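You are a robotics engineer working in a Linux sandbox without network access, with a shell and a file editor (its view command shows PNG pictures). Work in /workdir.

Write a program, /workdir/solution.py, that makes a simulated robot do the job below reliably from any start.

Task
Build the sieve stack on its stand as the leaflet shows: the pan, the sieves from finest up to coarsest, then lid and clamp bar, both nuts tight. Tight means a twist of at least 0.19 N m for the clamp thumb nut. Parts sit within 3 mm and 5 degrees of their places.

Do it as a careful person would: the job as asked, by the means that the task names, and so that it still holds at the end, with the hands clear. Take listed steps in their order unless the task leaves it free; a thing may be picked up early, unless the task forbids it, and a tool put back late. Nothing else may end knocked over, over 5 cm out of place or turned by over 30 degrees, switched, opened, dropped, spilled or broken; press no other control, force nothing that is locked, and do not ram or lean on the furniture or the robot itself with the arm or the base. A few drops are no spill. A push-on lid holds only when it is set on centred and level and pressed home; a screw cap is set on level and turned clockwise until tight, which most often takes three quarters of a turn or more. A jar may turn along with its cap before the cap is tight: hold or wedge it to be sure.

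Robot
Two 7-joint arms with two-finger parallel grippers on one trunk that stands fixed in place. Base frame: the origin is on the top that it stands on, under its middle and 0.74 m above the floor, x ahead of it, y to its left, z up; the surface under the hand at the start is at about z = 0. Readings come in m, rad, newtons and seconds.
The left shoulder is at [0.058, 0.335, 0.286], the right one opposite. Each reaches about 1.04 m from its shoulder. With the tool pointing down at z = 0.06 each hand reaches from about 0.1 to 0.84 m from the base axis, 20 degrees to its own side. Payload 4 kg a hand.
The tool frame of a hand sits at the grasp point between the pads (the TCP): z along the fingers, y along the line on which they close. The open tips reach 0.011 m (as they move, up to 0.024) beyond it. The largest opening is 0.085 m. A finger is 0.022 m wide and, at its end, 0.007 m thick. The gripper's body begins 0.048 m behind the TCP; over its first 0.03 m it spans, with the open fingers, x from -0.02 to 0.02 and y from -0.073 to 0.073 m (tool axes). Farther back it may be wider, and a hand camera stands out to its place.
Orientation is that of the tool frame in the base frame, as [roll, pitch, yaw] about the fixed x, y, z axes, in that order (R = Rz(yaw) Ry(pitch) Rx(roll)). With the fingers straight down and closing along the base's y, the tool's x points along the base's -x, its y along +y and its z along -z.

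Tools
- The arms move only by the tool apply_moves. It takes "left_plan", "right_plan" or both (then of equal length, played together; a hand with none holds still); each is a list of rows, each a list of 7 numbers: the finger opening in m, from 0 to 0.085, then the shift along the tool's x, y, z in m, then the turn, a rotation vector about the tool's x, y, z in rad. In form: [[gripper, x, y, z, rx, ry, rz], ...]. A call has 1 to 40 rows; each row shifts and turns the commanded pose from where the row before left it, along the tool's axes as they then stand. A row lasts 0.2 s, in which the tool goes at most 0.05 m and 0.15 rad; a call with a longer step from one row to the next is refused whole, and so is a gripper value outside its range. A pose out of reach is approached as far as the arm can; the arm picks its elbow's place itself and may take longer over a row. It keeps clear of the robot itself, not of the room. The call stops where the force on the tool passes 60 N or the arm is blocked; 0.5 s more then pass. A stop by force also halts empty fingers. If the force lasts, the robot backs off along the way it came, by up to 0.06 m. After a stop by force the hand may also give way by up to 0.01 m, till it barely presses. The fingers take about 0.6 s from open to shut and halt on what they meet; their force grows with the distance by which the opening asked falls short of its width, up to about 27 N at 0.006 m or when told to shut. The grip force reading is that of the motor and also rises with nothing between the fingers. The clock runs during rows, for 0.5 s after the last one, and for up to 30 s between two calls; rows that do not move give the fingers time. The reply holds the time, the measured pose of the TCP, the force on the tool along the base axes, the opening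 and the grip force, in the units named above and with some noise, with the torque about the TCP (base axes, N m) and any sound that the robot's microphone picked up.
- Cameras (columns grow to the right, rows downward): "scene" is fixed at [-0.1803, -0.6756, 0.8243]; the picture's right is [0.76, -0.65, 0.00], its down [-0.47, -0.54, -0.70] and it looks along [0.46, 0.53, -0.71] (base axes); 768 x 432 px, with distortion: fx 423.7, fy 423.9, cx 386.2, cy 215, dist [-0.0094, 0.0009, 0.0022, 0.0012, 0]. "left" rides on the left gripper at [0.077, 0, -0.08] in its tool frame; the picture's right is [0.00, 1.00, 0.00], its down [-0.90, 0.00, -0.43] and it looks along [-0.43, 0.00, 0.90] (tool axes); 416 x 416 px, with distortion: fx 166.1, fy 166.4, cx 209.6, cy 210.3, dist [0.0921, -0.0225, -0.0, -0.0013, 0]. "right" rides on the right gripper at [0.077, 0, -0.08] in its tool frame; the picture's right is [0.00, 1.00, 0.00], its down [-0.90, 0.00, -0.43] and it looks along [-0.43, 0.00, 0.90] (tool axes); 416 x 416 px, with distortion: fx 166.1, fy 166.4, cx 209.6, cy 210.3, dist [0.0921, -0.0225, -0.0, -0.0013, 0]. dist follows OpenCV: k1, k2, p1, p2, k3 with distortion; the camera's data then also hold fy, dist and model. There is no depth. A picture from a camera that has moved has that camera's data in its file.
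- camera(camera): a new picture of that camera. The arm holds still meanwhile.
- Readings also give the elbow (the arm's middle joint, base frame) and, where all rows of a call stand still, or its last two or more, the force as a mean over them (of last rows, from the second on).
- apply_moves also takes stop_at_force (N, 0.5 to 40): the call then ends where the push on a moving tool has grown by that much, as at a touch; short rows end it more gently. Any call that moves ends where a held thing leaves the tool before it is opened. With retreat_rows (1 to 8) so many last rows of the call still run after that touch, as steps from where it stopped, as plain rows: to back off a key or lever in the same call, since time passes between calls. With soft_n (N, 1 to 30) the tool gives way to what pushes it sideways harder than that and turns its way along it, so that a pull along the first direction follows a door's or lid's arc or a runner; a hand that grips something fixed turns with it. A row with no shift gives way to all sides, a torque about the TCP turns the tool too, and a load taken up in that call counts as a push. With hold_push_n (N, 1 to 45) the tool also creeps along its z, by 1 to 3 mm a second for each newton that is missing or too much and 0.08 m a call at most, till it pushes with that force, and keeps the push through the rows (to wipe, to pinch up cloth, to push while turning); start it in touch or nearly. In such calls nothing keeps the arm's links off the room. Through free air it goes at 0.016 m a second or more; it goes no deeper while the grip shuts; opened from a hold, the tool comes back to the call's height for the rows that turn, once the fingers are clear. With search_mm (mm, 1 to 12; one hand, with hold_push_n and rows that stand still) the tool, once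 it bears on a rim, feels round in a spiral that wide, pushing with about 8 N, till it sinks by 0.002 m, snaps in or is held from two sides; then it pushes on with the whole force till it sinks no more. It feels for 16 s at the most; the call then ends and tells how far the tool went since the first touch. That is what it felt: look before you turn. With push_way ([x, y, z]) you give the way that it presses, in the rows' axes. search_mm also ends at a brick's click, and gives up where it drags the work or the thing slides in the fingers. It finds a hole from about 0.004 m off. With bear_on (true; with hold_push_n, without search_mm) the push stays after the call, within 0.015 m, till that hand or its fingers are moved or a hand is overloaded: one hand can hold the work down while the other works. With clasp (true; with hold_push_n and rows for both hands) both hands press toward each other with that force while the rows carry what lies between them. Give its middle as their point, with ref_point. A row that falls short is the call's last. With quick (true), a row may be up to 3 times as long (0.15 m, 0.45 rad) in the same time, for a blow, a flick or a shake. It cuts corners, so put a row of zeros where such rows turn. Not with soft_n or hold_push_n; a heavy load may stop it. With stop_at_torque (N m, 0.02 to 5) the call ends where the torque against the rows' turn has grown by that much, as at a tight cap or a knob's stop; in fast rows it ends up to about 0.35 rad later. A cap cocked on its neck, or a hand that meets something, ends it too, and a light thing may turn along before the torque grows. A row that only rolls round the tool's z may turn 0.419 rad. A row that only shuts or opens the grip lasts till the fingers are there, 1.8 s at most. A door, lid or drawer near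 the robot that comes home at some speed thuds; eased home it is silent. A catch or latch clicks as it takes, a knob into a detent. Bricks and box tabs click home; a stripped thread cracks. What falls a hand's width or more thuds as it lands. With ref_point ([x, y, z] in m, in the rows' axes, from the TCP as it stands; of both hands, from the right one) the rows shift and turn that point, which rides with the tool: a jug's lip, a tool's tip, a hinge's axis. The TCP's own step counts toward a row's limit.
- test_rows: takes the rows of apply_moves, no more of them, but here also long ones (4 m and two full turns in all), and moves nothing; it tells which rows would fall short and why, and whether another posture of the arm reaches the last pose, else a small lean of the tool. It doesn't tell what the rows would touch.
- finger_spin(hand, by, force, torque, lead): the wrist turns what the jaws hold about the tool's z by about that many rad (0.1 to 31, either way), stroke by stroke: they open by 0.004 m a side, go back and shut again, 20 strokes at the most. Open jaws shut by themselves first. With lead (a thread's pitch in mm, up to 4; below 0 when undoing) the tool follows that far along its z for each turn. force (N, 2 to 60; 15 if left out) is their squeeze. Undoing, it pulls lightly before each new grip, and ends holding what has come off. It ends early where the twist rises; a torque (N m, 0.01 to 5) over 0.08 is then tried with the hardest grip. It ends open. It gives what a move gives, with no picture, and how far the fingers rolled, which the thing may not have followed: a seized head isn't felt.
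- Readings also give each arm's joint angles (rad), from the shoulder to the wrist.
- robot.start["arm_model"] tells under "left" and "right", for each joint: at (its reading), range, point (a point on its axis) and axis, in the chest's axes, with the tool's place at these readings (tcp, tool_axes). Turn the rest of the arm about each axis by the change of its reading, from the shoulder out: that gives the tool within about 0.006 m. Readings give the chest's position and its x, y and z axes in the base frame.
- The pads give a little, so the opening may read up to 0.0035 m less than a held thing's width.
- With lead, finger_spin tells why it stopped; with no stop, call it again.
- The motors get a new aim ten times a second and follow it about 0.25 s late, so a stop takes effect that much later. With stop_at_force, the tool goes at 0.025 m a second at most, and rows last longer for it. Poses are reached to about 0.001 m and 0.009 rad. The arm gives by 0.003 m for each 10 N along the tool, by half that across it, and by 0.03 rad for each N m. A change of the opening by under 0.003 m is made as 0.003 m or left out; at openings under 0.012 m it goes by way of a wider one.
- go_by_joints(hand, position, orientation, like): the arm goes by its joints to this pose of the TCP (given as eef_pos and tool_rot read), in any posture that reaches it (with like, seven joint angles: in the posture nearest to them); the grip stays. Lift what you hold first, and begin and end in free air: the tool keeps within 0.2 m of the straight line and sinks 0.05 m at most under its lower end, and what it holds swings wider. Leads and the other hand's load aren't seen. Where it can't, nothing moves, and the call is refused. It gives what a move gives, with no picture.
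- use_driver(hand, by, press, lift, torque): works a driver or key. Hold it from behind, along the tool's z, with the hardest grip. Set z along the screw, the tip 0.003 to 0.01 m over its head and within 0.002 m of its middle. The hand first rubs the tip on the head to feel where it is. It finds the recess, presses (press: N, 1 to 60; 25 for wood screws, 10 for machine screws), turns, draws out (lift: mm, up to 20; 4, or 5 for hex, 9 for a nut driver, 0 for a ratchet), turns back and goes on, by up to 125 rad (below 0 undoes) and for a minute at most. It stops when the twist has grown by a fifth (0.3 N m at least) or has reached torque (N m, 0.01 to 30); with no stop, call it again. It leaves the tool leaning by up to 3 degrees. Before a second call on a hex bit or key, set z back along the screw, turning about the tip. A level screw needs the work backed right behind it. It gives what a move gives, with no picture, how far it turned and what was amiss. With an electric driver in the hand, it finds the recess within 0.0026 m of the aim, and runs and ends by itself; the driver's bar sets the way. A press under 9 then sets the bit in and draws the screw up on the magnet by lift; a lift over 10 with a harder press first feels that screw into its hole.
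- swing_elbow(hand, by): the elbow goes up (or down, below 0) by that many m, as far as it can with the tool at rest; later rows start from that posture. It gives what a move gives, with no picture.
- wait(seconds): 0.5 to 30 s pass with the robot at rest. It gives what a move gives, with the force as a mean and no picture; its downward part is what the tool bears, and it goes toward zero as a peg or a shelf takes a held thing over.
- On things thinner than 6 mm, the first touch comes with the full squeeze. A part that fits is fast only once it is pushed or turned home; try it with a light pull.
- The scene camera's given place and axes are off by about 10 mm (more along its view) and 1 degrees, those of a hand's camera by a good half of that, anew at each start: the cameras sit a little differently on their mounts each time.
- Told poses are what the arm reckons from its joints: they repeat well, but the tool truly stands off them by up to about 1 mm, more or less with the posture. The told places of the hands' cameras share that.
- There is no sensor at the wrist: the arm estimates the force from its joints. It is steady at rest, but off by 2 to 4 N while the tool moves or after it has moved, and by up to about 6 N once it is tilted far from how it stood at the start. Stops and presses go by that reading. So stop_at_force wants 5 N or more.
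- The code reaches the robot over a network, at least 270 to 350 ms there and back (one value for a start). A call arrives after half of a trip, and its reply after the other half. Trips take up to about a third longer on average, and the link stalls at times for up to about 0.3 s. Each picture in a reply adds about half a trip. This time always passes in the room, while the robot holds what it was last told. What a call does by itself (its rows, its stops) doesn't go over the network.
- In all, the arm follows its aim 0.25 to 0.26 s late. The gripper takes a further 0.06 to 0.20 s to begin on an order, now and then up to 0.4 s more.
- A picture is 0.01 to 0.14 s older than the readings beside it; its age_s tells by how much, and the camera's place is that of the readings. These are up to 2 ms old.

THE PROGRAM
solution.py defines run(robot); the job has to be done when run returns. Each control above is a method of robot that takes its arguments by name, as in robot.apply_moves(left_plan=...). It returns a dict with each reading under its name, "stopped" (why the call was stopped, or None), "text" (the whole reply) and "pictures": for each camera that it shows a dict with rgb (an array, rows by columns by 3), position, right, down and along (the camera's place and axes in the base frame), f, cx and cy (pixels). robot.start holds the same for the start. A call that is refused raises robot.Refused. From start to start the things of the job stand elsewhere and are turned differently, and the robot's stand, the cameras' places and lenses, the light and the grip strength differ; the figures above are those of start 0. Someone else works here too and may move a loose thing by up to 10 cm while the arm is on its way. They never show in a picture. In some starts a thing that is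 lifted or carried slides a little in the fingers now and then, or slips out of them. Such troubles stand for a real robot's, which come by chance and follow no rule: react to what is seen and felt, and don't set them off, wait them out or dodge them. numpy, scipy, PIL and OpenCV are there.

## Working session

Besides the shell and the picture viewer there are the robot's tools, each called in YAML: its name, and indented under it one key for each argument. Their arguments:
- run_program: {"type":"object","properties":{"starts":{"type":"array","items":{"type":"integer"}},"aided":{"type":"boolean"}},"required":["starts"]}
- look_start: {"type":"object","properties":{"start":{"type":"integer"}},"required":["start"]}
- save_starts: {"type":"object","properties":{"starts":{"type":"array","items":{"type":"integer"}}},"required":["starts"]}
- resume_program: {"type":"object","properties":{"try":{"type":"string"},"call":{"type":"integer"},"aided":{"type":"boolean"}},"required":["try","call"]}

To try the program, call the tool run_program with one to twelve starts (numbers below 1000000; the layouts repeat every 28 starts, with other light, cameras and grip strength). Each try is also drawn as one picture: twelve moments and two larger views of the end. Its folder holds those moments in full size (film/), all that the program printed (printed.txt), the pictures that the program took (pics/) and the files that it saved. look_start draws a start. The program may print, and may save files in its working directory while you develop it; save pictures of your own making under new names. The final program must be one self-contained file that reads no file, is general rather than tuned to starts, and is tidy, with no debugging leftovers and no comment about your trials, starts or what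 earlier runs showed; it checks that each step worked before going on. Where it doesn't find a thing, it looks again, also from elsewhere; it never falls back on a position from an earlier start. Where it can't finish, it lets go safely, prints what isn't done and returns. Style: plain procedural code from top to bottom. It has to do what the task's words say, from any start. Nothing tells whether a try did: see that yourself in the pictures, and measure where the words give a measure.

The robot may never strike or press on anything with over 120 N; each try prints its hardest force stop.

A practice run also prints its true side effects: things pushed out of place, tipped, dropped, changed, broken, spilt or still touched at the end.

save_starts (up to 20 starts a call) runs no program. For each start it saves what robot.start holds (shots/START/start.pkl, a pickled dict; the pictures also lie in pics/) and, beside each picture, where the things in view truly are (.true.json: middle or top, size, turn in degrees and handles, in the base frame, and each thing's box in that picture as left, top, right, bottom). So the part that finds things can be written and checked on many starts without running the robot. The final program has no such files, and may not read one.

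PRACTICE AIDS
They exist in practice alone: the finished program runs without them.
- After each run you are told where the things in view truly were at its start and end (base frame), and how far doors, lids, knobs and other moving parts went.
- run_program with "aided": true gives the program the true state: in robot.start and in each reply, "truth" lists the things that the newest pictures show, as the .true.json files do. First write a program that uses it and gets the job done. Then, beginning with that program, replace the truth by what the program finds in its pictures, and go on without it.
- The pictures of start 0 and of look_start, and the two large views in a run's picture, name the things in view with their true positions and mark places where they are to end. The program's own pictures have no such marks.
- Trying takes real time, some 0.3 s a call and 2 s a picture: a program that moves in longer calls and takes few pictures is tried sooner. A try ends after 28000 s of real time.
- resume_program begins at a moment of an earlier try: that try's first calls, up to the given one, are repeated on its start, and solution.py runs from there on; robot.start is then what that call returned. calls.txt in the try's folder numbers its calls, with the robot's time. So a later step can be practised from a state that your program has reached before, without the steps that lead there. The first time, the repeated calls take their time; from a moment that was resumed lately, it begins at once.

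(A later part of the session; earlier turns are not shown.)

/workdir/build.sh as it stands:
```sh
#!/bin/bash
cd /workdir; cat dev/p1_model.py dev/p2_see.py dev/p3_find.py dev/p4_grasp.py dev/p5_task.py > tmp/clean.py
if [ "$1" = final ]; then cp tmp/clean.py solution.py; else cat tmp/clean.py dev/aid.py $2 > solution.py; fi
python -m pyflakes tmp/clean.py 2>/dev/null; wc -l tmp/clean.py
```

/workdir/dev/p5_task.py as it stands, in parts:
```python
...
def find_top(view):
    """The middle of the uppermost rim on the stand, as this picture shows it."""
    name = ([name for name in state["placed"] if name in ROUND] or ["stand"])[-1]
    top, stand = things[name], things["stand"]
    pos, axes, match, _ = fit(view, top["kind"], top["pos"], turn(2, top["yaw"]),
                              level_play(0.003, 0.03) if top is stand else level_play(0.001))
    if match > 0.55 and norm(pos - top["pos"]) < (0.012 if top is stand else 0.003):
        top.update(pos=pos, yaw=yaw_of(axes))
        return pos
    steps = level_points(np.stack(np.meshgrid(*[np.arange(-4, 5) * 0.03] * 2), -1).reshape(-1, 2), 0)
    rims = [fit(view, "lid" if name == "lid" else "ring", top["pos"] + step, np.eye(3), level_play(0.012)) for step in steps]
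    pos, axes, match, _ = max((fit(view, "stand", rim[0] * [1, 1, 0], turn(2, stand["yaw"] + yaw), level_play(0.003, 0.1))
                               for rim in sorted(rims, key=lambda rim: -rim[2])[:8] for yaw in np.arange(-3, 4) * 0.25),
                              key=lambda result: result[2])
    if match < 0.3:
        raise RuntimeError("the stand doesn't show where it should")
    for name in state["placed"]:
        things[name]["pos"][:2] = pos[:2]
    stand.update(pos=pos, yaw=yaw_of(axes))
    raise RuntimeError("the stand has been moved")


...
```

View /workdir/tmp/o.png

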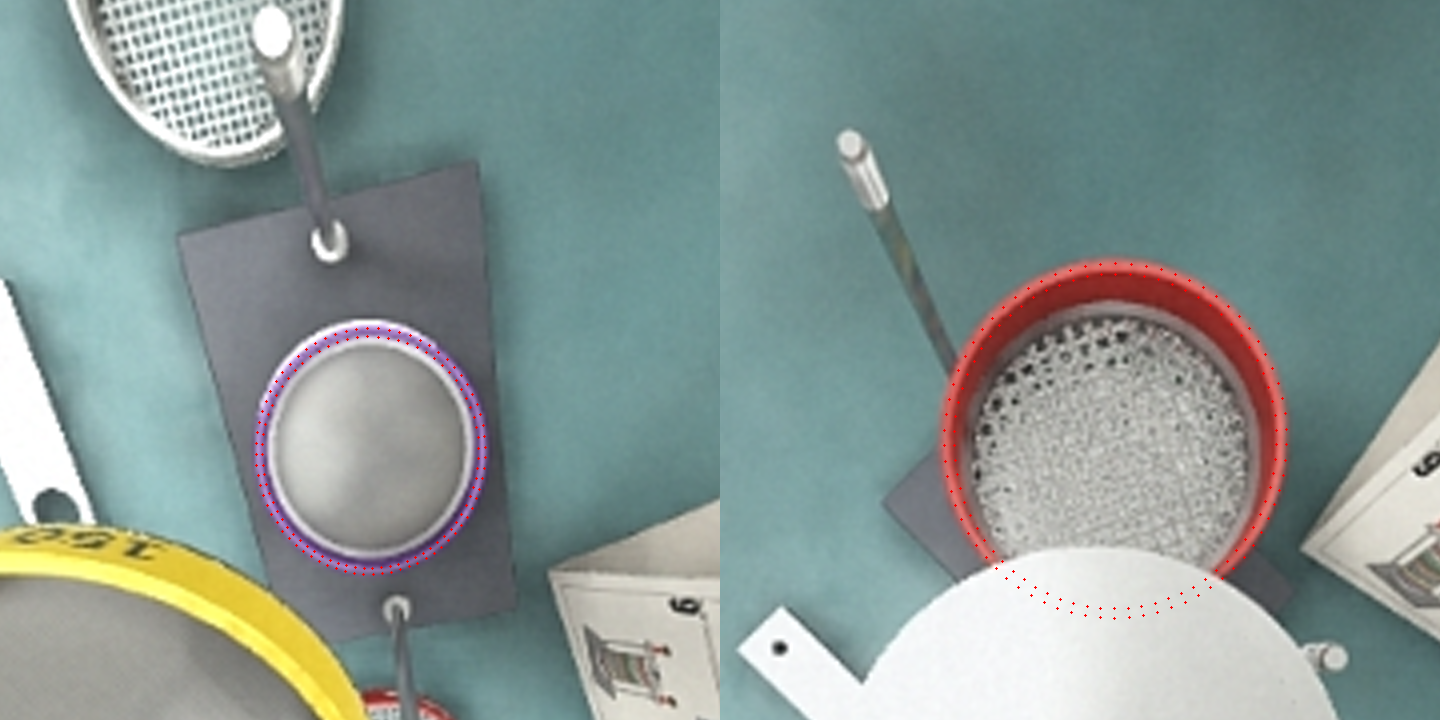

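```bash
cd /workdir && sed -i 's/    if match > 0.55 and norm(pos - top\["pos"\]) < (0.012/    if match > 0.42 and norm(pos - top["pos"]) < (0.012/' dev/p5_task.py && ./build.sh dev
```

```text
1414 tmp/clean.py
```

run_program:
  starts: [0,1,19,2,7,14]
  aided: true

```text
start 0: the program ran to its end; ended at 1424 s after 687 calls; force stops 0; side effects: none; picture: runs/014_start0/film.png
truly, at the start (base frame, m): sieve stand middle [0.323, -0.017, 0.117], turned 0.0 degrees; receiver pan middle [0.292, -0.499, 0.014], turned -138.0 degrees; small test sieve middle [0.054, 0.152, 0.014], turned 75.0 degrees; small test sieve middle [0.324, -0.329, 0.014], turned -92.0 degrees; small test sieve middle [0.211, 0.35, 0.014], turned -18.0 degrees; small test sieve middle [0.034, -0.13, 0.014], turned 6.0 degrees; small test sieve middle [0.509, 0.246, 0.014], turned -173.0 degrees; small test sieve middle [0.183, -0.333, 0.014], turned 84.0 degrees; small test sieve middle [0.316, 0.17, 0.014], turned -144.0 degrees; small test sieve middle [0.354, -0.188, 0.014], turned -107.0 degrees; sieve lid middle [0.218, 0.505, 0.016], turned -3.0 degrees; clamp bar middle [0.177, 0.001, 0.006], turned -87.0 degrees; clamp thumb nut middle [0.158, 0.211, 0.008], turned 138.0 degrees; clamp thumb nut middle [0.083, 0.021, 0.008], turned 2.0 degrees; leaflet middle [0.564, -0.297, 0.133], turned -93.0 degrees
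truly, at the end (base frame, m): sieve stand middle [0.323, -0.017, 0.117], turned 0.0 degrees; receiver pan middle [0.322, -0.017, 0.028], turned 177.0 degrees; small test sieve middle [0.323, -0.017, 0.048], turned -12.0 degrees; small test sieve middle [0.322, -0.017, 0.068], turned 137.0 degrees; small test sieve middle [0.323, -0.018, 0.088], turned -75.0 degrees; small test sieve middle [0.323, -0.019, 0.108], turned -78.0 degrees; small test sieve middle [0.323, -0.02, 0.128], turned 77.0 degrees; small test sieve middle [0.324, -0.021, 0.148], turned 29.0 degrees; small test sieve middle [0.316, 0.17, 0.014], turned -144.0 degrees; small test sieve middle [0.354, -0.188, 0.014], turned -107.0 degrees; sieve lid middle [0.218, 0.505, 0.016], turned -3.0 degrees; clamp bar middle [0.177, 0.001, 0.006], turned -87.0 degrees; clamp thumb nut middle [0.158, 0.211, 0.008], turned 138.0 degrees; clamp thumb nut middle [0.083, 0.021, 0.008], turned 2.0 degrees
the green doesn't sit right; trying again
couldn't find the green again; trying again
couldn't find the green again; trying again
couldn't find the green again; trying again
couldn't find the green again; trying again
couldn't find the green again; trying again
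couldn't find the green again; trying again
Stopped: couldn't find the green again. Not done: green, white, red, lid, bar, first nut, second nut, tightening.

start 1: the program ran to its end; ended at 1576 s after 987 calls; force stops 0; side effects: ss nut1 is still touched; picture: runs/014_start1/film.png
truly, at the start (base frame, m): sieve stand middle [0.336, 0.114, 0.117], turned 89.0 degrees; receiver pan middle [0.861, 0.034, 0.014], turned 156.0 degrees; small test sieve middle [0.216, -0.106, 0.014], turned 60.0 degrees; small test sieve middle [0.714, 0.079, 0.014], turned -1.0 degrees; small test sieve middle [-0.003, -0.149, 0.014], turned -9.0 degrees; small test sieve middle [0.525, -0.153, 0.014], turned 2.0 degrees; small test sieve middle [0.013, 0.166, 0.014], turned -20.0 degrees; small test sieve middle [0.676, -0.191, 0.014], turned 3.0 degrees; small test sieve middle [0.188, 0.096, 0.014], turned 0.0 degrees; small test sieve middle [0.522, 0.07, 0.014], turned -13.0 degrees; sieve lid middle [-0.157, -0.075, 0.016], turned -76.0 degrees; clamp bar middle [0.337, -0.152, 0.006], turned 83.0 degrees; clamp thumb nut middle [0.434, -0.105, 0.008], turned -34.0 degrees; clamp thumb nut middle [0.184, -0.268, 0.008], turned -28.0 degrees; leaflet middle [0.675, 0.287, 0.133], turned -9.0 degrees
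truly, at the end (base frame, m): sieve stand middle [0.336, 0.114, 0.117], turned 89.0 degrees; receiver pan middle [0.335, 0.114, 0.027], turned -103.0 degrees; small test sieve middle [0.335, 0.115, 0.047], turned 19.0 degrees; small test sieve middle [0.335, 0.116, 0.067], turned 88.0 degrees; small test sieve middle [0.335, 0.115, 0.087], turned 150.0 degrees; small test sieve middle [0.335, 0.116, 0.107], turned 66.0 degrees; small test sieve middle [0.335, 0.115, 0.127], turned -2.0 degrees; small test sieve middle [0.335, 0.115, 0.147], turned 69.0 degrees; small test sieve middle [0.335, 0.115, 0.167], turned 1.0 degrees; small test sieve middle [0.336, 0.114, 0.187], turned 22.0 degrees; sieve lid middle [0.336, 0.115, 0.21], turned 140.0 degrees; clamp bar middle [0.336, 0.115, 0.209], turned 89.0 degrees; clamp thumb nut middle [0.434, -0.105, 0.008], turned -34.0 degrees; clamp thumb nut middle [0.335, 0.195, 0.28], turned -46.0 degrees; leaflet middle [0.675, 0.287, 0.133], turned -9.0 degrees
no free way for the right arm; trying again
no free way for the right arm; trying again
the lid slipped out of the fingers; trying again
the first nut doesn't show where it should in the fingers; trying again
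a rod doesn't show where it should; trying again
the first nut doesn't show where it should in the fingers; trying again
the first nut doesn't go over its rod; trying again
the first nut doesn't show where it should in the fingers; trying again
a rod doesn't show where it should; trying again
the first nut doesn't show where it should in the fingers; trying again
Stopped: the first nut doesn't go over its rod. Not done: first nut, second nut, tightening.

start 19: the program ran to its end; ended at 1148 s after 664 calls; force stops 0; side effects: ss nut1 is still touched; picture: runs/014_start19/film.png
truly, at the start (base frame, m): sieve stand middle [0.418, 0.001, 0.117], turned -90.0 degrees; receiver pan middle [0.414, -0.494, 0.014], turned -142.0 degrees; small test sieve middle [0.258, 0.18, 0.014], turned -92.0 degrees; small test sieve middle [0.4, -0.326, 0.014], turned -85.0 degrees; small test sieve middle [0.292, 0.315, 0.014], turned -101.0 degrees; small test sieve middle [0.12, -0.13, 0.014], turned 21.0 degrees; small test sieve middle [0.469, 0.331, 0.014], turned -173.0 degrees; small test sieve middle [0.207, -0.33, 0.014], turned 12.0 degrees; small test sieve middle [0.39, 0.178, 0.014], turned -90.0 degrees; small test sieve middle [0.392, -0.193, 0.014], turned -94.0 degrees; sieve lid middle [0.295, 0.46, 0.016], turned 2.0 degrees; clamp bar middle [0.246, 0.001, 0.006], turned -91.0 degrees; clamp thumb nut middle [0.293, -0.188, 0.008], turned -96.0 degrees; clamp thumb nut middle [0.119, 0.021, 0.008], turned -172.0 degrees; leaflet middle [0.644, -0.274, 0.133], turned -78.0 degrees
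truly, at the end (base frame, m): sieve stand middle [0.418, 0.001, 0.117], turned -90.0 degrees; receiver pan middle [0.418, 0.001, 0.027], turned -38.0 degrees; small test sieve middle [0.418, 0.001, 0.047], turned -58.0 degrees; small test sieve middle [0.419, 0.001, 0.067], turned -66.0 degrees; small test sieve middle [0.419, 0.001, 0.087], turned -81.0 degrees; small test sieve middle [0.419, 0.001, 0.107], turned 153.0 degrees; small test sieve middle [0.419, 0.001, 0.127], turned -113.0 degrees; small test sieve middle [0.419, 0.001, 0.147], turned 139.0 degrees; small test sieve middle [0.419, 0.002, 0.167], turned -115.0 degrees; small test sieve middle [0.418, 0.002, 0.187], turned -28.0 degrees; sieve lid middle [0.419, 0.002, 0.21], turned -29.0 degrees; clamp bar middle [0.419, 0.002, 0.209], turned -90.0 degrees; clamp thumb nut middle [0.293, -0.188, 0.008], turned -96.0 degrees; clamp thumb nut middle [0.358, 0.126, 0.263], turned 162.0 degrees
the first nut doesn't show where it should in the fingers; trying again
the first nut doesn't show where it should in the fingers; trying again
the first nut doesn't show where it should in the fingers; trying again
the first nut doesn't show where it should in the fingers; trying again
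the first nut doesn't show where it should in the fingers; trying again
the first nut doesn't show where it should in the fingers; trying again
the first nut doesn't show where it should in the fingers; trying again
Stopped: the first nut doesn't show where it should in the fingers. Not done: first nut, second nut, tightening.

start 2: the program ran to its end; ended at 1738 s after 782 calls; force stops 0; side effects: none; picture: runs/014_start2/film.png
truly, at the start (base frame, m): sieve stand middle [0.406, -0.004, 0.117], turned -85.0 degrees; receiver pan middle [0.452, -0.507, 0.014], turned 173.0 degrees; small test sieve middle [0.196, 0.171, 0.014], turned -96.0 degrees; small test sieve middle [0.41, -0.342, 0.014], turned -109.0 degrees; small test sieve middle [0.234, 0.332, 0.014], turned -108.0 degrees; small test sieve middle [0.209, -0.242, 0.014], turned -167.0 degrees; small test sieve middle [0.53, 0.37, 0.014], turned -31.0 degrees; small test sieve middle [0.233, -0.405, 0.014], turned 141.0 degrees; small test sieve middle [0.4, 0.219, 0.014], turned -90.0 degrees; small test sieve middle [0.433, -0.194, 0.014], turned -84.0 degrees; sieve lid middle [0.241, 0.487, 0.016], turned 115.0 degrees; clamp bar middle [0.26, -0.028, 0.006], turned -87.0 degrees; clamp thumb nut middle [0.193, -0.006, 0.008], turned 57.0 degrees; clamp thumb nut middle [0.141, 0.01, 0.008], turned -175.0 degrees; leaflet middle [0.628, -0.203, 0.133], turned -90.0 degrees
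truly, at the end (base frame, m): sieve stand middle [0.406, -0.004, 0.117], turned -85.0 degrees; receiver pan middle [0.406, -0.004, 0.027], turned -160.0 degrees; small test sieve middle [0.405, -0.003, 0.047], turned -64.0 degrees; small test sieve middle [0.405, -0.003, 0.067], turned -33.0 degrees; small test sieve middle [0.405, -0.003, 0.087], turned 163.0 degrees; small test sieve middle [0.404, -0.002, 0.107], turned -62.0 degrees; small test sieve middle [0.403, -0.003, 0.127], turned -35.0 degrees; small test sieve middle [0.403, -0.004, 0.147], turned 149.0 degrees; small test sieve middle [0.405, -0.004, 0.167], turned -33.0 degrees; small test sieve middle [0.406, -0.004, 0.187], turned -118.0 degrees; sieve lid middle [0.406, -0.004, 0.209], turned 74.0 degrees; clamp bar middle [0.406, -0.004, 0.208], turned -85.0 degrees; clamp thumb nut middle [0.414, -0.091, 0.221], turned 21.0 degrees; clamp thumb nut middle [0.398, 0.084, 0.223], turned 174.0 degrees; leaflet middle [0.628, -0.203, 0.133], turned -90.0 degrees
the stand has been moved; trying again
the stand has been moved; trying again
the stand has been moved; trying again
the stand has been moved; trying again
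the stand has been moved; trying again
the stand has been moved; trying again

start 7: the program ran to its end; ended at 1022 s after 522 calls; force stops 0; side effects: none; picture: runs/014_start7/film.png
truly, at the start (base frame, m): sieve stand middle [0.361, 0.076, 0.117], turned 4.0 degrees; receiver pan middle [0.83, -0.121, 0.014], turned -116.0 degrees; small test sieve middle [0.206, -0.099, 0.014], turned -8.0 degrees; small test sieve middle [0.705, 0.048, 0.014], turned 7.0 degrees; small test sieve middle [0.045, -0.138, 0.014], turned -12.0 degrees; small test sieve middle [0.528, -0.22, 0.014], turned -161.0 degrees; small test sieve middle [0.025, 0.171, 0.014], turned -122.0 degrees; small test sieve middle [0.68, -0.091, 0.014], turned -9.0 degrees; small test sieve middle [0.175, 0.06, 0.014], turned 5.0 degrees; small test sieve middle [0.553, 0.067, 0.014], turned 7.0 degrees; sieve lid middle [-0.136, -0.072, 0.016], turned 17.0 degrees; clamp bar middle [0.455, -0.055, 0.006], turned 3.0 degrees; clamp thumb nut middle [0.304, -0.292, 0.008], turned 53.0 degrees; clamp thumb nut middle [0.363, -0.275, 0.008], turned -73.0 degrees; leaflet middle [0.648, 0.289, 0.133], turned -6.0 degrees
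truly, at the end (base frame, m): sieve stand middle [0.361, 0.076, 0.117], turned 4.0 degrees; receiver pan middle [0.361, 0.076, 0.028], turned -85.0 degrees; small test sieve middle [0.36, 0.076, 0.048], turned -121.0 degrees; small test sieve middle [0.361, 0.076, 0.068], turned -97.0 degrees; small test sieve middle [0.361, 0.076, 0.087], turned -91.0 degrees; small test sieve middle [0.36, 0.076, 0.107], turned -168.0 degrees; small test sieve middle [0.361, 0.076, 0.127], turned 171.0 degrees; small test sieve middle [0.361, 0.076, 0.147], turned -13.0 degrees; small test sieve middle [0.36, 0.076, 0.167], turned -14.0 degrees; small test sieve middle [0.361, 0.076, 0.187], turned 4.0 degrees; sieve lid middle [-0.139, -0.079, 0.016], turned 32.0 degrees; clamp bar middle [0.455, -0.055, 0.006], turned 3.0 degrees; clamp thumb nut middle [0.304, -0.292, 0.008], turned 53.0 degrees; clamp thumb nut middle [0.363, -0.275, 0.008], turned -73.0 degrees; leaflet middle [0.648, 0.289, 0.133], turned -6.0 degrees
no free way for the right arm; trying again
no free way for the right arm; trying again
no free way for the right arm; trying again
no free way for the right arm; trying again
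no free way for the right arm; trying again
no free way for the right arm; trying again
no free way for the right arm; trying again
Stopped: the rods weren't measured well. Not done: lid, bar, first nut, second nut, tightening.

start 14: the program ran to its end; ended at 1526 s after 658 calls; force stops 0; side effects: none; picture: runs/014_start14/film.png
truly, at the start (base frame, m): sieve stand middle [0.45, 0.222, 0.117], turned 2.0 degrees; receiver pan middle [0.416, -0.335, 0.014], turned -2.0 degrees; small test sieve middle [0.238, 0.297, 0.014], turned -178.0 degrees; small test sieve middle [0.42, -0.172, 0.014], turned 174.0 degrees; small test sieve middle [0.136, 0.563, 0.014], turned -108.0 degrees; small test sieve middle [0.244, 0.017, 0.014], turned -105.0 degrees; small test sieve middle [0.5, 0.547, 0.014], turned -76.0 degrees; small test sieve middle [0.262, -0.175, 0.014], turned -121.0 degrees; small test sieve middle [0.376, 0.367, 0.014], turned -92.0 degrees; small test sieve middle [0.467, 0.072, 0.014], turned -93.0 degrees; sieve lid middle [0.284, 0.662, 0.016], turned -3.0 degrees; clamp bar middle [0.111, -0.039, 0.006], turned 77.0 degrees; clamp thumb nut middle [0.265, 0.158, 0.008], turned -33.0 degrees; clamp thumb nut middle [0.176, 0.148, 0.008], turned 146.0 degrees; leaflet middle [0.643, -0.129, 0.133], turned -92.0 degrees
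truly, at the end (base frame, m): sieve stand middle [0.45, 0.222, 0.117], turned 2.0 degrees; receiver pan middle [0.45, 0.222, 0.027], turned -157.0 degrees; small test sieve middle [0.45, 0.221, 0.047], turned 98.0 degrees; small test sieve middle [0.45, 0.221, 0.067], turned 179.0 degrees; small test sieve middle [0.451, 0.22, 0.087], turned 37.0 degrees; small test sieve middle [0.451, 0.22, 0.107], turned -176.0 degrees; small test sieve middle [0.451, 0.219, 0.127], turned -77.0 degrees; small test sieve middle [0.45, 0.22, 0.147], turned -59.0 degrees; small test sieve middle [0.45, 0.221, 0.167], turned -71.0 degrees; small test sieve middle [0.449, 0.222, 0.186], turned -70.0 degrees; sieve lid middle [0.449, 0.222, 0.209], turned -76.0 degrees; clamp bar middle [0.45, 0.221, 0.208], turned -178.0 degrees; clamp thumb nut middle [0.538, 0.226, 0.223], turned 92.0 degrees; clamp thumb nut middle [0.362, 0.218, 0.221], turned -118.0 degrees
the stand has been moved; trying again
```

```bash
cd /workdir && grep -A60 "install DONE second nut" runs/014_start2/log.txt | cut -c1-260; grep -B1 -A1 "RAISED" runs/014_start2/log.txt runs/014_start14/log.txt | cut -c1-200
```

```text
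 1232.8 #712 install DONE second nut cpu 2.5
 1237.7 #715    fit over_nut nut d [-0.6 -0.   0. ] r [0. 0. 0.] m 0.90 seen 1.00 err [-0.9 -0.1  0. ] tilt 0
 1242.9 #718    fit screw_down nut d [0.2 0.6 0.3] r [0. 0. 0.] m 0.84 seen 1.00 err [-0.6  0.5  0.3] tilt 0
 1294.2 #720    spin {'hand': 'right', 'by': 12.0, 'torque': 0.3, 'lead': 1.25} {'stopped': None, 't': 1294.2, 'fingers rolled': 12.008, 'strokes': 5} [0.3969 0.0839 0.2495] [-0.42  0.06  0.23]
 1294.2 #720     finger_spin STOP None ['fingers rolled: 12.008', 'strokes: 5']
 1300.3 #722    fit screw_down nut d [0.4 0.5 0.4] r [0. 0. 0.] m 0.81 seen 1.00 err [-0.4  0.4  0.1] tilt 0
 1351.6 #724    spin {'hand': 'right', 'by': 12.0, 'torque': 0.3, 'lead': 1.25} {'stopped': None, 't': 1351.6, 'fingers rolled': 12.008, 'strokes': 5} [0.3969 0.0837 0.2468] [-0.1  -0.02  0.2 ]
 1351.6 #724     finger_spin STOP None ['fingers rolled: 12.008', 'strokes: 5']
 1357.6 #726    fit screw_down nut d [0.4 0.3 1. ] r [0. 0. 0.] m 0.64 seen 1.00 err [-0.5  0.2  1.2] tilt 0
 1367.8 #728    spin {'hand': 'right', 'by': np.float64(2.122050877866996), 'torque': 0.3, 'lead': 1.25} {'stopped': None, 't': 1367.8, 'fingers rolled': 2.129, 'strokes': 2} [0.3971 0.0835 0.2463] [-0.08  0.26  0.3 ]
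 1367.8 #728     finger_spin STOP None ['fingers rolled: 2.129', 'strokes: 2']
 1373.1 #730    fit screw_down nut d [0.6 0.4 1. ] r [0. 0. 0.] m 0.66 seen 1.00 err [-0.3  0.4  0.8] tilt 0
 1374.8 #732    fit screw_down nut d [0.5 0.3 0.8] r [0. 0. 0.] m 0.66 seen 1.00 err [-0.3  0.2  0.6] tilt 0
 1376.8 #733 screw_down first nut None [0.3971 0.0839 0.2168] cpu 0.7
 1381.8 #737    fit over_nut nut d [-0.   0.3  0. ] r [0. 0. 0.] m 0.94 seen 1.00 err [-0.5 -0.1  0. ] tilt 0
 1386.8 #740    fit screw_down nut d [0.3 0.2 0.2] r [0. 0. 0.] m 0.75 seen 1.00 err [-0.2  0.1  0.2] tilt 0
 1440.4 #742    spin {'hand': 'right', 'by': 12.0, 'torque': 0.3, 'lead': 1.25} {'stopped': None, 't': 1440.4, 'fingers rolled': 12.008, 'strokes': 5} [ 0.4129 -0.091   0.2484] [-0.58  0.48  0.04]
 1440.4 #742     finger_spin STOP None ['fingers rolled: 12.008', 'strokes: 5']
 1446.5 #744    fit screw_down nut d [0.4 0.5 0.5] r [0. 0. 0.] m 0.78 seen 1.00 err [-0.1  0.4  0.1] tilt 0
 1500.0 #746    spin {'hand': 'right', 'by': 12.0, 'torque': 0.3, 'lead': 1.25} {'stopped': None, 't': 1500.0, 'fingers rolled': 12.008, 'strokes': 5} [ 0.4132 -0.0913  0.2466] [-0.5   0.15  0.33]
 1500.0 #746     finger_spin STOP None ['fingers rolled: 12.008', 'strokes: 5']
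 1506.1 #748    fit screw_down nut d [0.3 0.5 0.8] r [0. 0. 0.] m 0.61 seen 1.00 err [-0.2  0.4  1. ] tilt 0
 1559.2 #750    spin {'hand': 'right', 'by': 12.0, 'torque': 0.3, 'lead': 1.25} {'stopped': None, 't': 1559.2, 'fingers rolled': 12.008, 'strokes': 5} [ 0.4133 -0.0907  0.2442] [-0.22  0.    0.18]
 1559.2 #750     finger_spin STOP None ['fingers rolled: 12.008', 'strokes: 5']
 1565.3 #752    fit screw_down nut d [0.4 0.1 1.1] r [0. 0. 0.] m 0.61 seen 1.00 err [-0.1 -0.   0.9] tilt 0
 1611.7 #754    spin {'hand': 'right', 'by': 12.0, 'torque': 0.3, 'lead': 1.25} {'stopped': 'the twist at the wrist rose to the torque asked for', 't': 1611.7, 'fingers rolled': 7.505, 'strokes': 5} [ 0.413  -0.0916  0.2423] [-0.33  0.25  0.25]
 1611.7 #754     finger_spin STOP the twist at the wrist rose to the torque asked for ['fingers rolled: 7.505', 'strokes: 5', 'stopped: the twist at the wrist rose to the torque asked for']
 1611.7 #755    fit screw_down nut d [ 0.3 -0.4  1.5] r [0. 0. 0.] m 0.65 seen 1.00 err [-0.2 -0.5  1.8] tilt 0
 1613.5 #756 screw_down second nut the twist at the wrist rose to the torque asked for [ 0.4135 -0.0911  0.2133] cpu 0.9
 1620.3 #760    fit over_nut nut d [ 0.  -0.1  0. ] r [0. 0. 0.] m 0.91 seen 1.00 err [-0.9 -0.2 -0.2] tilt 0
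 1625.5 #763    fit screw_down nut d [0.4 0.3 0.3] r [0. 0. 0.] m 0.67 seen 1.00 err [-0.5  0.1  0.1] tilt 0
 1687.4 #765    spin {'hand': 'right', 'by': 12.0, 'torque': 0.3, 'lead': 1.25} {'stopped': None, 't': 1687.4, 'fingers rolled': 12.008, 'strokes': 7} [0.396  0.0838 0.2444] [-0.16  0.3   0.08]
 1687.4 #765     finger_spin STOP None ['fingers rolled: 12.008', 'strokes: 7']
 1693.5 #767    fit screw_down nut d [0.5 0.  0.6] r [0. 0. 0.] m 0.65 seen 1.00 err [-0.4 -0.2  0. ] tilt 0
 1708.8 #769    spin {'hand': 'right', 'by': 12.0, 'torque': 0.3, 'lead': 1.25} {'stopped': 'the twist at the wrist rose to the torque asked for', 't': 1708.8, 'fingers rolled': 0.035, 'strokes': 2} [0.3974 0.084  0.244 ] [-0.45  0.09 -0.04]
 1708.8 #769     finger_spin STOP the twist at the wrist rose to the torque asked for ['fingers rolled: 0.035', 'strokes: 2', 'stopped: the twist at the wrist rose to the torque asked for']
 1708.8 #770    fit screw_down nut d [0.3 0.  0.7] r [0. 0. 0.] m 0.59 seen 1.00 err [-0.6 -0.1  0.1] tilt 0
 1710.7 #771 screw_down first nut the twist at the wrist rose to the torque asked for [0.3971 0.0838 0.2144] cpu 0.6
 1715.8 #775    fit over_nut nut d [-0.7  0.4  0. ] r [0. 0. 0.] m 0.91 seen 1.00 err [-1.2  0.3  0.3] tilt 0
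 1720.8 #778    fit screw_down nut d [0.4 0.  0.3] r [0. 0. 0.] m 0.57 seen 1.00 err [-0.8  0.3  0.7] tilt 0
 1735.9 #780    spin {'hand': 'right', 'by': 12.0, 'torque': 0.3, 'lead': 1.25} {'stopped': 'the twist at the wrist rose to the torque asked for', 't': 1735.9, 'fingers rolled': 0.384, 'strokes': 2} [ 0.4125 -0.0913  0.2424] [-0.26  0.19  0.17]
 1735.9 #780     finger_spin STOP the twist at the wrist rose to the torque asked for ['fingers rolled: 0.384', 'strokes: 2', 'stopped: the twist at the wrist rose to the torque asked for']
 1735.9 #781    fit screw_down nut d [ 0.5 -0.   0.9] r [0. 0. 0.] m 0.64 seen 1.00 err [-0.7  0.3  1.1] tilt 0
 1737.9 #782 screw_down second nut the twist at the wrist rose to the torque asked for [ 0.4128 -0.0907  0.2133] cpu 0.4
runs/014_start2/log.txt-  598.7 #313    fit find_top ring d [-28.  -25.3   0. ] r [0. 0. 0.] m 0.07 seen 0.42 err [93.8 93.4 -0.5] tilt 0
runs/014_start2/log.txt:  598.7 #313 install RAISED the stand has been moved
runs/014_start2/log.txt-  598.7 #313 PRINT the stand has been moved; trying again
--
runs/014_start2/log.txt-  638.5 #336    fit find_top ring d [-33.9  -1.    0. ] r [0. 0. 0.] m 0.04 seen 0.62 err [ 88.1 118.2  -0.5] tilt 0
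runs/014_start2/log.txt:  638.5 #336 install RAISED the stand has been moved
runs/014_start2/log.txt-  638.5 #336 PRINT the stand has been moved; trying again
--
runs/014_start2/log.txt-  681.7 #359    fit find_top ring d [0. 0. 0.] r [0. 0. 0.] m 0.00 seen 0.05 err [123.2 121.2  -0.5] tilt 0
runs/014_start2/log.txt:  681.7 #359 install RAISED the stand has been moved
runs/014_start2/log.txt-  681.7 #359 PRINT the stand has been moved; trying again
--
runs/014_start2/log.txt-  727.5 #382    fit find_top ring d [-3.3 -4.   0. ] r [0. 0. 0.] m 0.01 seen 0.64 err [118.  115.   -0.5] tilt 0
runs/014_start2/log.txt:  727.5 #382 install RAISED the stand has been moved
runs/014_start2/log.txt-  727.5 #382 PRINT the stand has been moved; trying again
--
runs/014_start2/log.txt-  772.2 #406    fit find_top ring d [0. 0. 0.] r [0. 0. 0.] m 0.00 seen 0.05 err [122.8 121.9  -0.5] tilt 0
runs/014_start2/log.txt:  772.2 #406 install RAISED the stand has been moved
runs/014_start2/log.txt-  772.2 #406 PRINT the stand has been moved; trying again
--
runs/014_start2/log.txt-  819.1 #429    fit find_top ring d [-3.7 -3.5  0. ] r [0. 0. 0.] m 0.02 seen 0.64 err [117.3 113.6  -0.5] tilt 0
runs/014_start2/log.txt:  819.1 #429 install RAISED the stand has been moved
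runs/014_start2/log.txt-  819.1 #429 PRINT the stand has been moved; trying again
--
runs/014_start14/log.txt-  435.8 #205    fit find_top ring d [-42.1 -23.1   0. ] r [0. 0. 0.] m 0.15 seen 1.00 err [79.7 96.  -0.5] tilt 0
runs/014_start14/log.txt:  435.8 #205 install RAISED the stand has been moved
runs/014_start14/log.txt-  435.8 #205 PRINT the stand has been moved; trying again
```

```bash
cd /workdir && grep "find_top\|line_up\|rests_at\|lower True\|SLID\|pick_up" runs/014_start0/log.txt | cut -c1-170 | head -52
```

```text
  248.9 #99 pick_up pan right hold 1 lean 0.0 w 0.0052 off [ 0.0001 -0.0512  0.0353] q [-0.65  0.39  0.    2.15 -0.    0.6   1.44] cpu 0.3
  261.5 #104    fit find_top stand d [-1.2 -0.9  0. ] r [0.    0.    0.003] m 0.76 seen 1.00 err [-0.1 -0.   0. ] tilt 0
  280.2 #114 line_up [-0.52  0.29  0.1 ] [ 0.0025  0.0057 -0.0017] F [ 0.1 -1.6 -2. ] cpu 0.3
  283.5 #115 lower True at [ 0.3237 -0.0171  0.0144] - aim [ 0.8 -0.1  4.4] F [-0.1 -0.2  0.7] cpu 0.0
  288.1 #122 line_up [ 0.41 -0.17  0.53] [0.0036 0.0018 0.0071] F [-0.3  0.4 -2.2] cpu 0.3
  289.9 #124    fit rests_at ring d [ 0.4 -0.1  0.1] r [ 0.01  -0.01  -0.001] m 0.86 seen 0.75 err [ 0.2 -0.2 -0.4] tilt 0
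  307.4 #136 pick_up purple right hold 1 lean 0.0 w 0.0052 off [ 0.0003 -0.0514  0.0366] q [ 1.48  0.61  0.    1.72  0.    0.82 -0.17] cpu 0.2
  311.6 #138    fit find_top ring d [-0.2  0.1  0. ] r [0. 0. 0.] m 0.89 seen 1.00 err [-0.3  0.1 -0.5] tilt 0
  329.4 #148 line_up [ 0.62  0.36 -0.48] [-0.0005  0.004   0.0022] F [-1.2 -2.  -1.5] cpu 0.3
  332.7 #149 lower True at [ 0.322  -0.0177  0.0342] - aim [-0.8 -0.8  4.2] F [-0.9  0.   1.1] cpu 0.0
  337.4 #156 line_up [0.05 0.13 0.09] [ 0.0023 -0.0015  0.0022] F [-1.5 -0.5 -0.7] cpu 0.3
  339.4 #158    fit rests_at ring d [-0.   0.3 -0.2] r [ 0.006 -0.004  0.011] m 0.88 seen 0.76 err [-0.2  0.2 -0.7] tilt 0
  363.8 #170 pick_up yellow right hold 1 lean 0.0 w 0.0041 off [-0.0001 -0.0514  0.0357] q [ 0.09  0.35  0.    2.23 -0.    0.56  2.01] cpu 0.3
  378.8 #175    fit find_top ring d [0.1 0.3 0. ] r [0. 0. 0.] m 0.92 seen 1.00 err [ 0.   0.3 -0.5] tilt 0
  391.0 #179 line_up [ 0.13 -0.18  0.25] [-0.002   0.0014 -0.0018] F [ 1.  -1.8  0.4] cpu 0.1
  394.4 #180 lower True at [ 0.3236 -0.0171  0.054 ] - aim [ 0.6 -0.3  4. ] F [ 0.3 -1.2  1.1] cpu 0.0
  396.0 #183 line_up [-0.08  0.02 -0.28] [-0.0018  0.0013 -0.0021] F [ 1.  -0.9 -0.6] cpu 0.2
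  397.9 #185    fit rests_at ring d [-0.3  0.2 -0.2] r [0.002 0.002 0.   ] m 0.94 seen 0.74 err [-0.4  0.1 -0.7] tilt 0
  416.3 #197 pick_up blue right hold 1 lean 0.0 w 0.0048 off [ 0.0001 -0.0517  0.0364] q [ 1.29  1.05 -0.    0.77  0.    1.32 -0.5 ] cpu 0.4
  420.7 #200    fit find_top ring d [-0.1 -0.2  0. ] r [0. 0. 0.] m 0.98 seen 1.00 err [-0.2 -0.3 -0.5] tilt 0
  420.7 #200 SLID blue [0.1 0.1 0.7] [-0.005  0.004  0.   ]
  437.1 #210 line_up [0.22 0.06 0.6 ] [-0.0014  0.      0.005 ] F [-2.  -0.7  0.1] cpu 0.5
  440.5 #211 lower True at [ 0.3225 -0.0171  0.0735] - aim [-0.3  0.1  3.5] F [-1.3 -0.1  1.2] cpu 0.0
  440.5 #212 line_up [-0.25  0.18 -0.41] [-0.0013 -0.0013 -0.0034] F [-1.3 -0.1  1.2] cpu 0.1
  442.6 #214    fit rests_at ring d [-0.  -0.   0.2] r [-0.002 -0.002 -0.008] m 0.88 seen 0.74 err [ 0.8 -0.  -0.3] tilt 0
  461.6 #226 pick_up orange right hold 1 lean -0.4 w 0.0044 off [ 0.01   -0.0506  0.0369] q [ 1.29  0.39 -0.    2.3  -0.13  0.85 -0.14] cpu 0.4
  469.8 #231    fit find_top ring d [-0.  0.  0.] r [0. 0. 0.] m 0.91 seen 1.00 err [ 0.9 -0.  -0.5] tilt 0
  469.8 #231 SLID orange [-1.  -0.9  1.5] [-0.006 -0.015  0.003]
  484.6 #241 line_up [ 0.61  0.12 -0.63] [-0.0025 -0.0047 -0.0035] F [ 0.4  1.  -1.1] cpu 0.5
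  487.9 #242 lower True at [ 0.3227 -0.0176  0.0936] - aim [-0.2 -0.6  3.6] F [ 0.3 -1.   1.7] cpu 0.0
  492.7 #249 line_up [0.36 0.4  0.34] [-0.0018 -0.0025  0.0002] F [-0.3 -0.7 -1.2] cpu 0.4
  494.5 #251    fit rests_at ring d [ 0.9 -1.  -0.2] r [-0.004 -0.003  0.002] m 0.85 seen 0.72 err [ 0.8  0.1 -0.7] tilt 0
  517.6 #264 pick_up black right hold 0 lean 0.0 w 0.0052 off [0.0002 0.0514 0.0361] q [ 0.94  1.1   0.    0.66 -0.    1.38  1.16] cpu 0.4
  525.4 #267    fit find_top ring d [ 0.3 -0.7  0. ] r [0. 0. 0.] m 0.97 seen 1.00 err [ 0.2  0.3 -0.5] tilt 0
  525.4 #267 SLID black [0.6 0.  0.3] [ 0.001  0.015 -0.001]
  540.1 #277 line_up [ 0.52 -0.49 -0.47] [ 0.0044 -0.002   0.0033] F [ 0.8  0.3 -1.3] cpu 0.5
  543.5 #278 lower True at [ 0.3229 -0.0165  0.1137] - aim [-0.2  0.9  3.7] F [ 0.7 -1.1  0.9] cpu 0.0
  546.7 #283 SLID black [-0.3 -0.1 -0.6] [ 0.005 -0.01  -0.   ]
  548.3 #285 line_up [-0.18 -0.1   0.36] [ 0.0002  0.0041 -0.0022] F [ 0.9 -1.2 -1. ] cpu 0.5
  550.1 #287    fit rests_at ring d [-0.   0.   0.3] r [-0.003 -0.004 -0.003] m 0.81 seen 0.76 err [ 0.8  0.1 -0.2] tilt 0
  569.6 #300 pick_up green right hold 1 lean -0.4 w 0.0048 off [ 0.0083 -0.0548  0.0376] q [0.06 0.33 0.   2.41 0.25 0.78 0.25] cpu 0.3
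  575.5 #303    fit find_top ring d [ 0.2 -0.1  0. ] r [0. 0. 0.] m 0.86 seen 1.00 err [ 1.1 -0.1 -0.5] tilt 0
  575.5 #303 SLID green [-0.6 -0.5 -0.1] [ 0.006 -0.008 -0.003]
  584.1 #307 line_up [ 0.11  0.19 -0.35] [ 0.0003 -0.0046  0.0003] F [ 0.1 -0.4  0.6] cpu 0.1
  586.9 #308 lower True at [ 0.3232 -0.0176  0.1408] - aim [ 0.1 -0.5 10.8] F [-0.2 -0.4  2.1] cpu 0.0
  589.6 #312 line_up [-0.11 -0.03  0.08] [-0.0029  0.0034  0.0009] F [-0.9 -1.  -1.7] cpu 0.2
  592.2 #313 lower True at [ 0.3228 -0.0168  0.1404] - aim [-0.2  0.3 10.4] F [-0.7 -0.7  0.5] cpu 0.0
  598.2 #321 line_up [-0.39  0.48  0.65] [ 0.0021 -0.0016  0.0008] F [-0.2 -0.3 -1.9] cpu 0.4
  600.7 #322 lower True at [ 0.3235 -0.0169  0.1405] - aim [-1.   0.2 10.5] F [ 0.7 -1.   2.2] cpu 0.0
  606.7 #330 line_up [ 0.76 -0.05  0.17] [-0.0005  0.0004  0.001 ] F [-0.7 -0.5 -1.8] cpu 0.3
  609.2 #331 lower True at [ 0.3241 -0.016   0.1401] - aim [ 0.3 -0.2 10.1] F [-0.2  0.   1.4] cpu 0.0
  613.4 #337 line_up [ 0.13 -0.12  0.07] [ 0.0024 -0.0042  0.001 ] F [-0.6 -0.1  0.1] cpu 0.2
```

```bash
cd /workdir && for r in 2 14; do awk '/fit find_top/{c=$2; if(c!=p)print; p=c} /pick_up|measure_rods|centre_lid|find_rod/' runs/014_start$r/log.txt | cut -c1-170 | grep -A1 -B1 "m 0.[0-4]\|d \[.*[3-9]\.[0-9] " | grep "find_top\|pick_up" | head -12; done; echo; grep -A45 "install DONE red" runs/014_start7/log.txt | cut -c1-190; tail -8 runs/014_start7/log.txt | cut -c1-200
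```

```text
  591.2 #309 pick_up green right hold 0 lean -0.2 w 0.0045 off [0.002  0.0547 0.038 ] q [-0.24  0.28 -0.    2.38 -0.09  0.67 -0.21] cpu 0.3
  598.7 #313    fit find_top ring d [-3.8  0.2  0. ] r [0. 0. 0.] m 0.75 seen 1.00 err [-2.  -1.  -0.5] tilt 0
  631.2 #332 pick_up green right hold 0 lean 0.0 w 0.0045 off [0.0001 0.0516 0.0358] q [ 0.76  0.99  0.    0.91 -0.    1.24  0.81] cpu 0.3
  638.5 #336    fit find_top ring d [-3.5 -0.7  0. ] r [0. 0. 0.] m 0.77 seen 1.00 err [-1.5 -1.6 -0.5] tilt 0
  675.6 #355 pick_up green right hold 0 lean 0.0 w 0.0045 off [-0.0002  0.0519  0.0369] q [ 0.77  0.99  0.    0.9  -0.    1.25  0.8 ] cpu 0.3
  681.7 #359    fit find_top ring d [-3.7 -1.   0. ] r [0. 0. 0.] m 0.75 seen 1.00 err [-0.5  0.2 -0.5] tilt 0
  715.4 #377 pick_up green right hold 0 lean 0.0 w 0.0045 off [-0.0001  0.0519  0.0361] q [ 0.47  0.33 -0.    2.27  0.    0.54 -1.  ] cpu 0.4
  763.4 #401 pick_up green right hold 0 lean 0.0 w 0.0045 off [0.     0.0519 0.0356] q [ 0.76  0.99 -0.    0.9   0.    1.25  0.81] cpu 0.4
  772.2 #406    fit find_top ring d [-3.5 -1.7  0. ] r [0. 0. 0.] m 0.75 seen 1.00 err [-0.7  0.3 -0.5] tilt 0
  806.8 #424 pick_up green right hold 0 lean 0.0 w 0.0038 off [0.0001 0.0517 0.0353] q [ 0.47  0.33  0.    2.27  0.    0.55 -0.99] cpu 0.4
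  819.1 #429    fit find_top ring d [-3.1  1.8  0. ] r [0. 0. 0.] m 0.77 seen 1.00 err [-2.2 -1.2 -0.5] tilt 0
  854.2 #447 pick_up green right hold 0 lean 0.0 w 0.0038 off [0.     0.0514 0.0363] q [ 0.76  0.99 -0.    0.9   0.    1.25  0.81] cpu 0.3
  424.0 #199 pick_up blue right hold 1 lean 0.8 w 0.0053 off [-0.0199 -0.0533  0.0314] q [ 1.3   1.28  0.    0.56 -0.62  0.67  0.9 ] cpu 0.4
  435.8 #205    fit find_top ring d [-1.6 -3.5  0. ] r [0. 0. 0.] m 0.89 seen 1.00 err [ 0.2 -4.4 -0.5] tilt 0
  484.5 #224 pick_up blue right hold 1 lean 0.0 w 0.0053 off [ 0.0006 -0.0508  0.0356] q [ 0.54  0.5   0.    1.95  0.    0.7  -0.01] cpu 0.4
  774.6 #413    fit find_top ring d [0.4 0.3 0. ] r [0. 0. 0.] m 0.97 seen 1.00 err [0.6 0.3 0.5] tilt 0

  695.8 #388 install DONE red cpu 1.8
  699.0 #390    fit find_rod rod d [0.5 0.8 0. ] r [0. 0. 0.] m 0.74 seen 1.00 err [-0.5  1.3  0. ] tilt 0
  701.8 #392    fit find_rod rod d [2.  0.4 0. ] r [0. 0. 0.] m 0.67 seen 1.00 err [1.  0.2 0. ] tilt 0
  701.8 #392 measure_rods {'kind': 'stand', 'pos': array([0.3612, 0.0767, 0.    ]), 'yaw': np.float64(-3.078298188002957)} cpu 0.2
  703.9 #393 pick_up RAISED no free way for the right arm
  703.9 #393 install RAISED no free way for the right arm
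  703.9 #393 PRINT no free way for the right arm; trying again
  731.4 #404 find_again lid [-0.1353 -0.0729  0.    ] cpu 2.3
  746.2 #408    fit find_rod rod d [-0.6  0.1  0. ] r [0. 0. 0.] m 0.69 seen 1.00 err [-0.4  1.4  0. ] tilt 0
  749.3 #410    fit find_rod rod d [-0.8 -0.2  0. ] r [0. 0. 0.] m 0.64 seen 1.00 err [-0.5  0.   0. ] tilt 0
  749.3 #410 measure_rods {'kind': 'stand', 'pos': array([0.3605, 0.0767, 0.    ]), 'yaw': np.float64(-3.079769286382779)} cpu 0.2
  750.9 #411 pick_up RAISED no free way for the right arm
  750.9 #411 install RAISED no free way for the right arm
  750.9 #411 PRINT no free way for the right arm; trying again
  767.7 #416 find_again lid [-0.1354 -0.0728  0.    ] cpu 0.9
  781.4 #420    fit find_rod rod d [-0.1  0.   0. ] r [0. 0. 0.] m 0.71 seen 1.00 err [-0.6  1.4  0. ] tilt 0
  784.2 #422    fit find_rod rod d [-0.3  0.1  0. ] r [0. 0. 0.] m 0.66 seen 1.00 err [-0.7  0.1  0. ] tilt 0
  784.2 #422 measure_rods {'kind': 'stand', 'pos': array([0.3603, 0.0768, 0.    ]), 'yaw': np.float64(-3.079153812004846)} cpu 0.2
  802.5 #430    fit track lid d [-0.9  0.1  0. ] r [0. 0. 0.] m 0.95 seen 1.00 err [-0.3 -0.7  0. ] tilt 0
  804.8 #432    fit track lid d [-0.1 -0.   0. ] r [0. 0. 0.] m 0.96 seen 0.81 err [-0.4 -0.7  0. ] tilt 0
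  810.5 #436    fit track lid d [0.  0.2 0. ] r [0. 0. 0.] m 0.96 seen 0.74 err [-0.4 -0.6  0. ] tilt 0
  810.5 #436    fit fit_in_hand lid d [-0.1  0.   0.1] r [ 0.003 -0.001 -0.001] m 0.96 seen 0.74 err [-0.4 -0.5 -0.1] tilt 0
  812.7 #437 pick_up lid right hold 0 lean -0.2 w 0.0221 off [0.0039 0.0001 0.0382] q [2.42 0.37 0.   2.21 0.36 0.6  1.21] cpu 0.5
  812.7 #437 install RAISED no free way for the right arm
  812.7 #437 PRINT no free way for the right arm; trying again
  817.9 #439    fit fit_in_hand lid d [-0.   0.1  0.1] r [-0.002  0.01   0.   ] m 0.95 seen 0.62 err [-0.5 -0.3 -0.1] tilt 0
  823.7 #441    touch
  823.7 #441 lower True at [-0.1398 -0.0796 -0.0005] - aim [0.2 0.4 7.5] F [-0.2 -0.6  1.2] cpu 0.0
  826.6 #443 measure_rods RAISED no free way for the right arm
  826.6 #443 install RAISED no free way for the right arm
  826.6 #443 PRINT no free way for the right arm; trying again
  869.6 #460 find_again lid [-0.1391 -0.0801  0.    ] cpu 5.4
  884.6 #464    fit find_rod rod d [-0.  -0.2  0. ] r [0. 0. 0.] m 0.75 seen 1.00 err [-0.7  1.2  0. ] tilt 0
  887.6 #466    fit find_rod rod d [ 1.6 -0.2  0. ] r [0. 0. 0.] m 0.64 seen 1.00 err [ 0.9 -0.   0. ] tilt 0
  887.6 #466 measure_rods {'kind': 'stand', 'pos': array([0.3611, 0.0766, 0.    ]), 'yaw': np.float64(-3.079262571460069)} cpu 0.2
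  889.4 #467 pick_up RAISED no free way for the right arm
  889.4 #467 install RAISED no free way for the right arm
  889.4 #467 PRINT no free way for the right arm; trying again
  908.2 #473 find_again lid [-0.1388 -0.0791  0.    ] cpu 1.1
  922.3 #477    fit find_rod rod d [-0.4  0.4  0. ] r [0. 0. 0.] m 0.65 seen 1.00 err [-0.3  1.6  0. ] tilt 0
  925.2 #479    fit find_rod rod d [1. 0. 0.] r [0. 0. 0.] m 0.62 seen 1.00 err [ 1.2 -0.1  0. ] tilt 0
  925.2 #479 measure_rods {'kind': 'stand', 'pos': array([0.3614, 0.0768, 0.    ]), 'yaw': np.float64(-3.0817153957451375)} cpu 0.2
  926.9 #480 pick_up RAISED no free way for the right arm
  926.9 #480 install RAISED no free way for the right arm
  926.9 #480 PRINT no free way for the right arm; trying again
  951.4 #490 find_again lid [-0.1424 -0.0794  0.    ] cpu 1.4
  971.8 #501 install RAISED no free way for the right arm
  971.8 #501 PRINT no free way for the right arm; trying again
 1005.3 #513 find_again lid [-0.1431 -0.082   0.    ] cpu 1.3
 1018.8 #520    fit find_rod rod d [-0.8 -0.2  0. ] r [0. 0. 0.] m 0.72 seen 1.00 err [-0.8  1.3  0. ] tilt 0
 1021.6 #522    fit find_rod rod d [ 1.4 -0.   0. ] r [0. 0. 0.] m 0.58 seen 1.00 err [ 1.5 -0.   0. ] tilt 0
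 1021.6 #522 measure_rods RAISED the rods weren't measured well
 1021.6 #522 install RAISED the rods weren't measured well
 1021.6 #522 PRINT Stopped: the rods weren't measured well. Not done: lid, bar, first nut, second nut, tightening.
```

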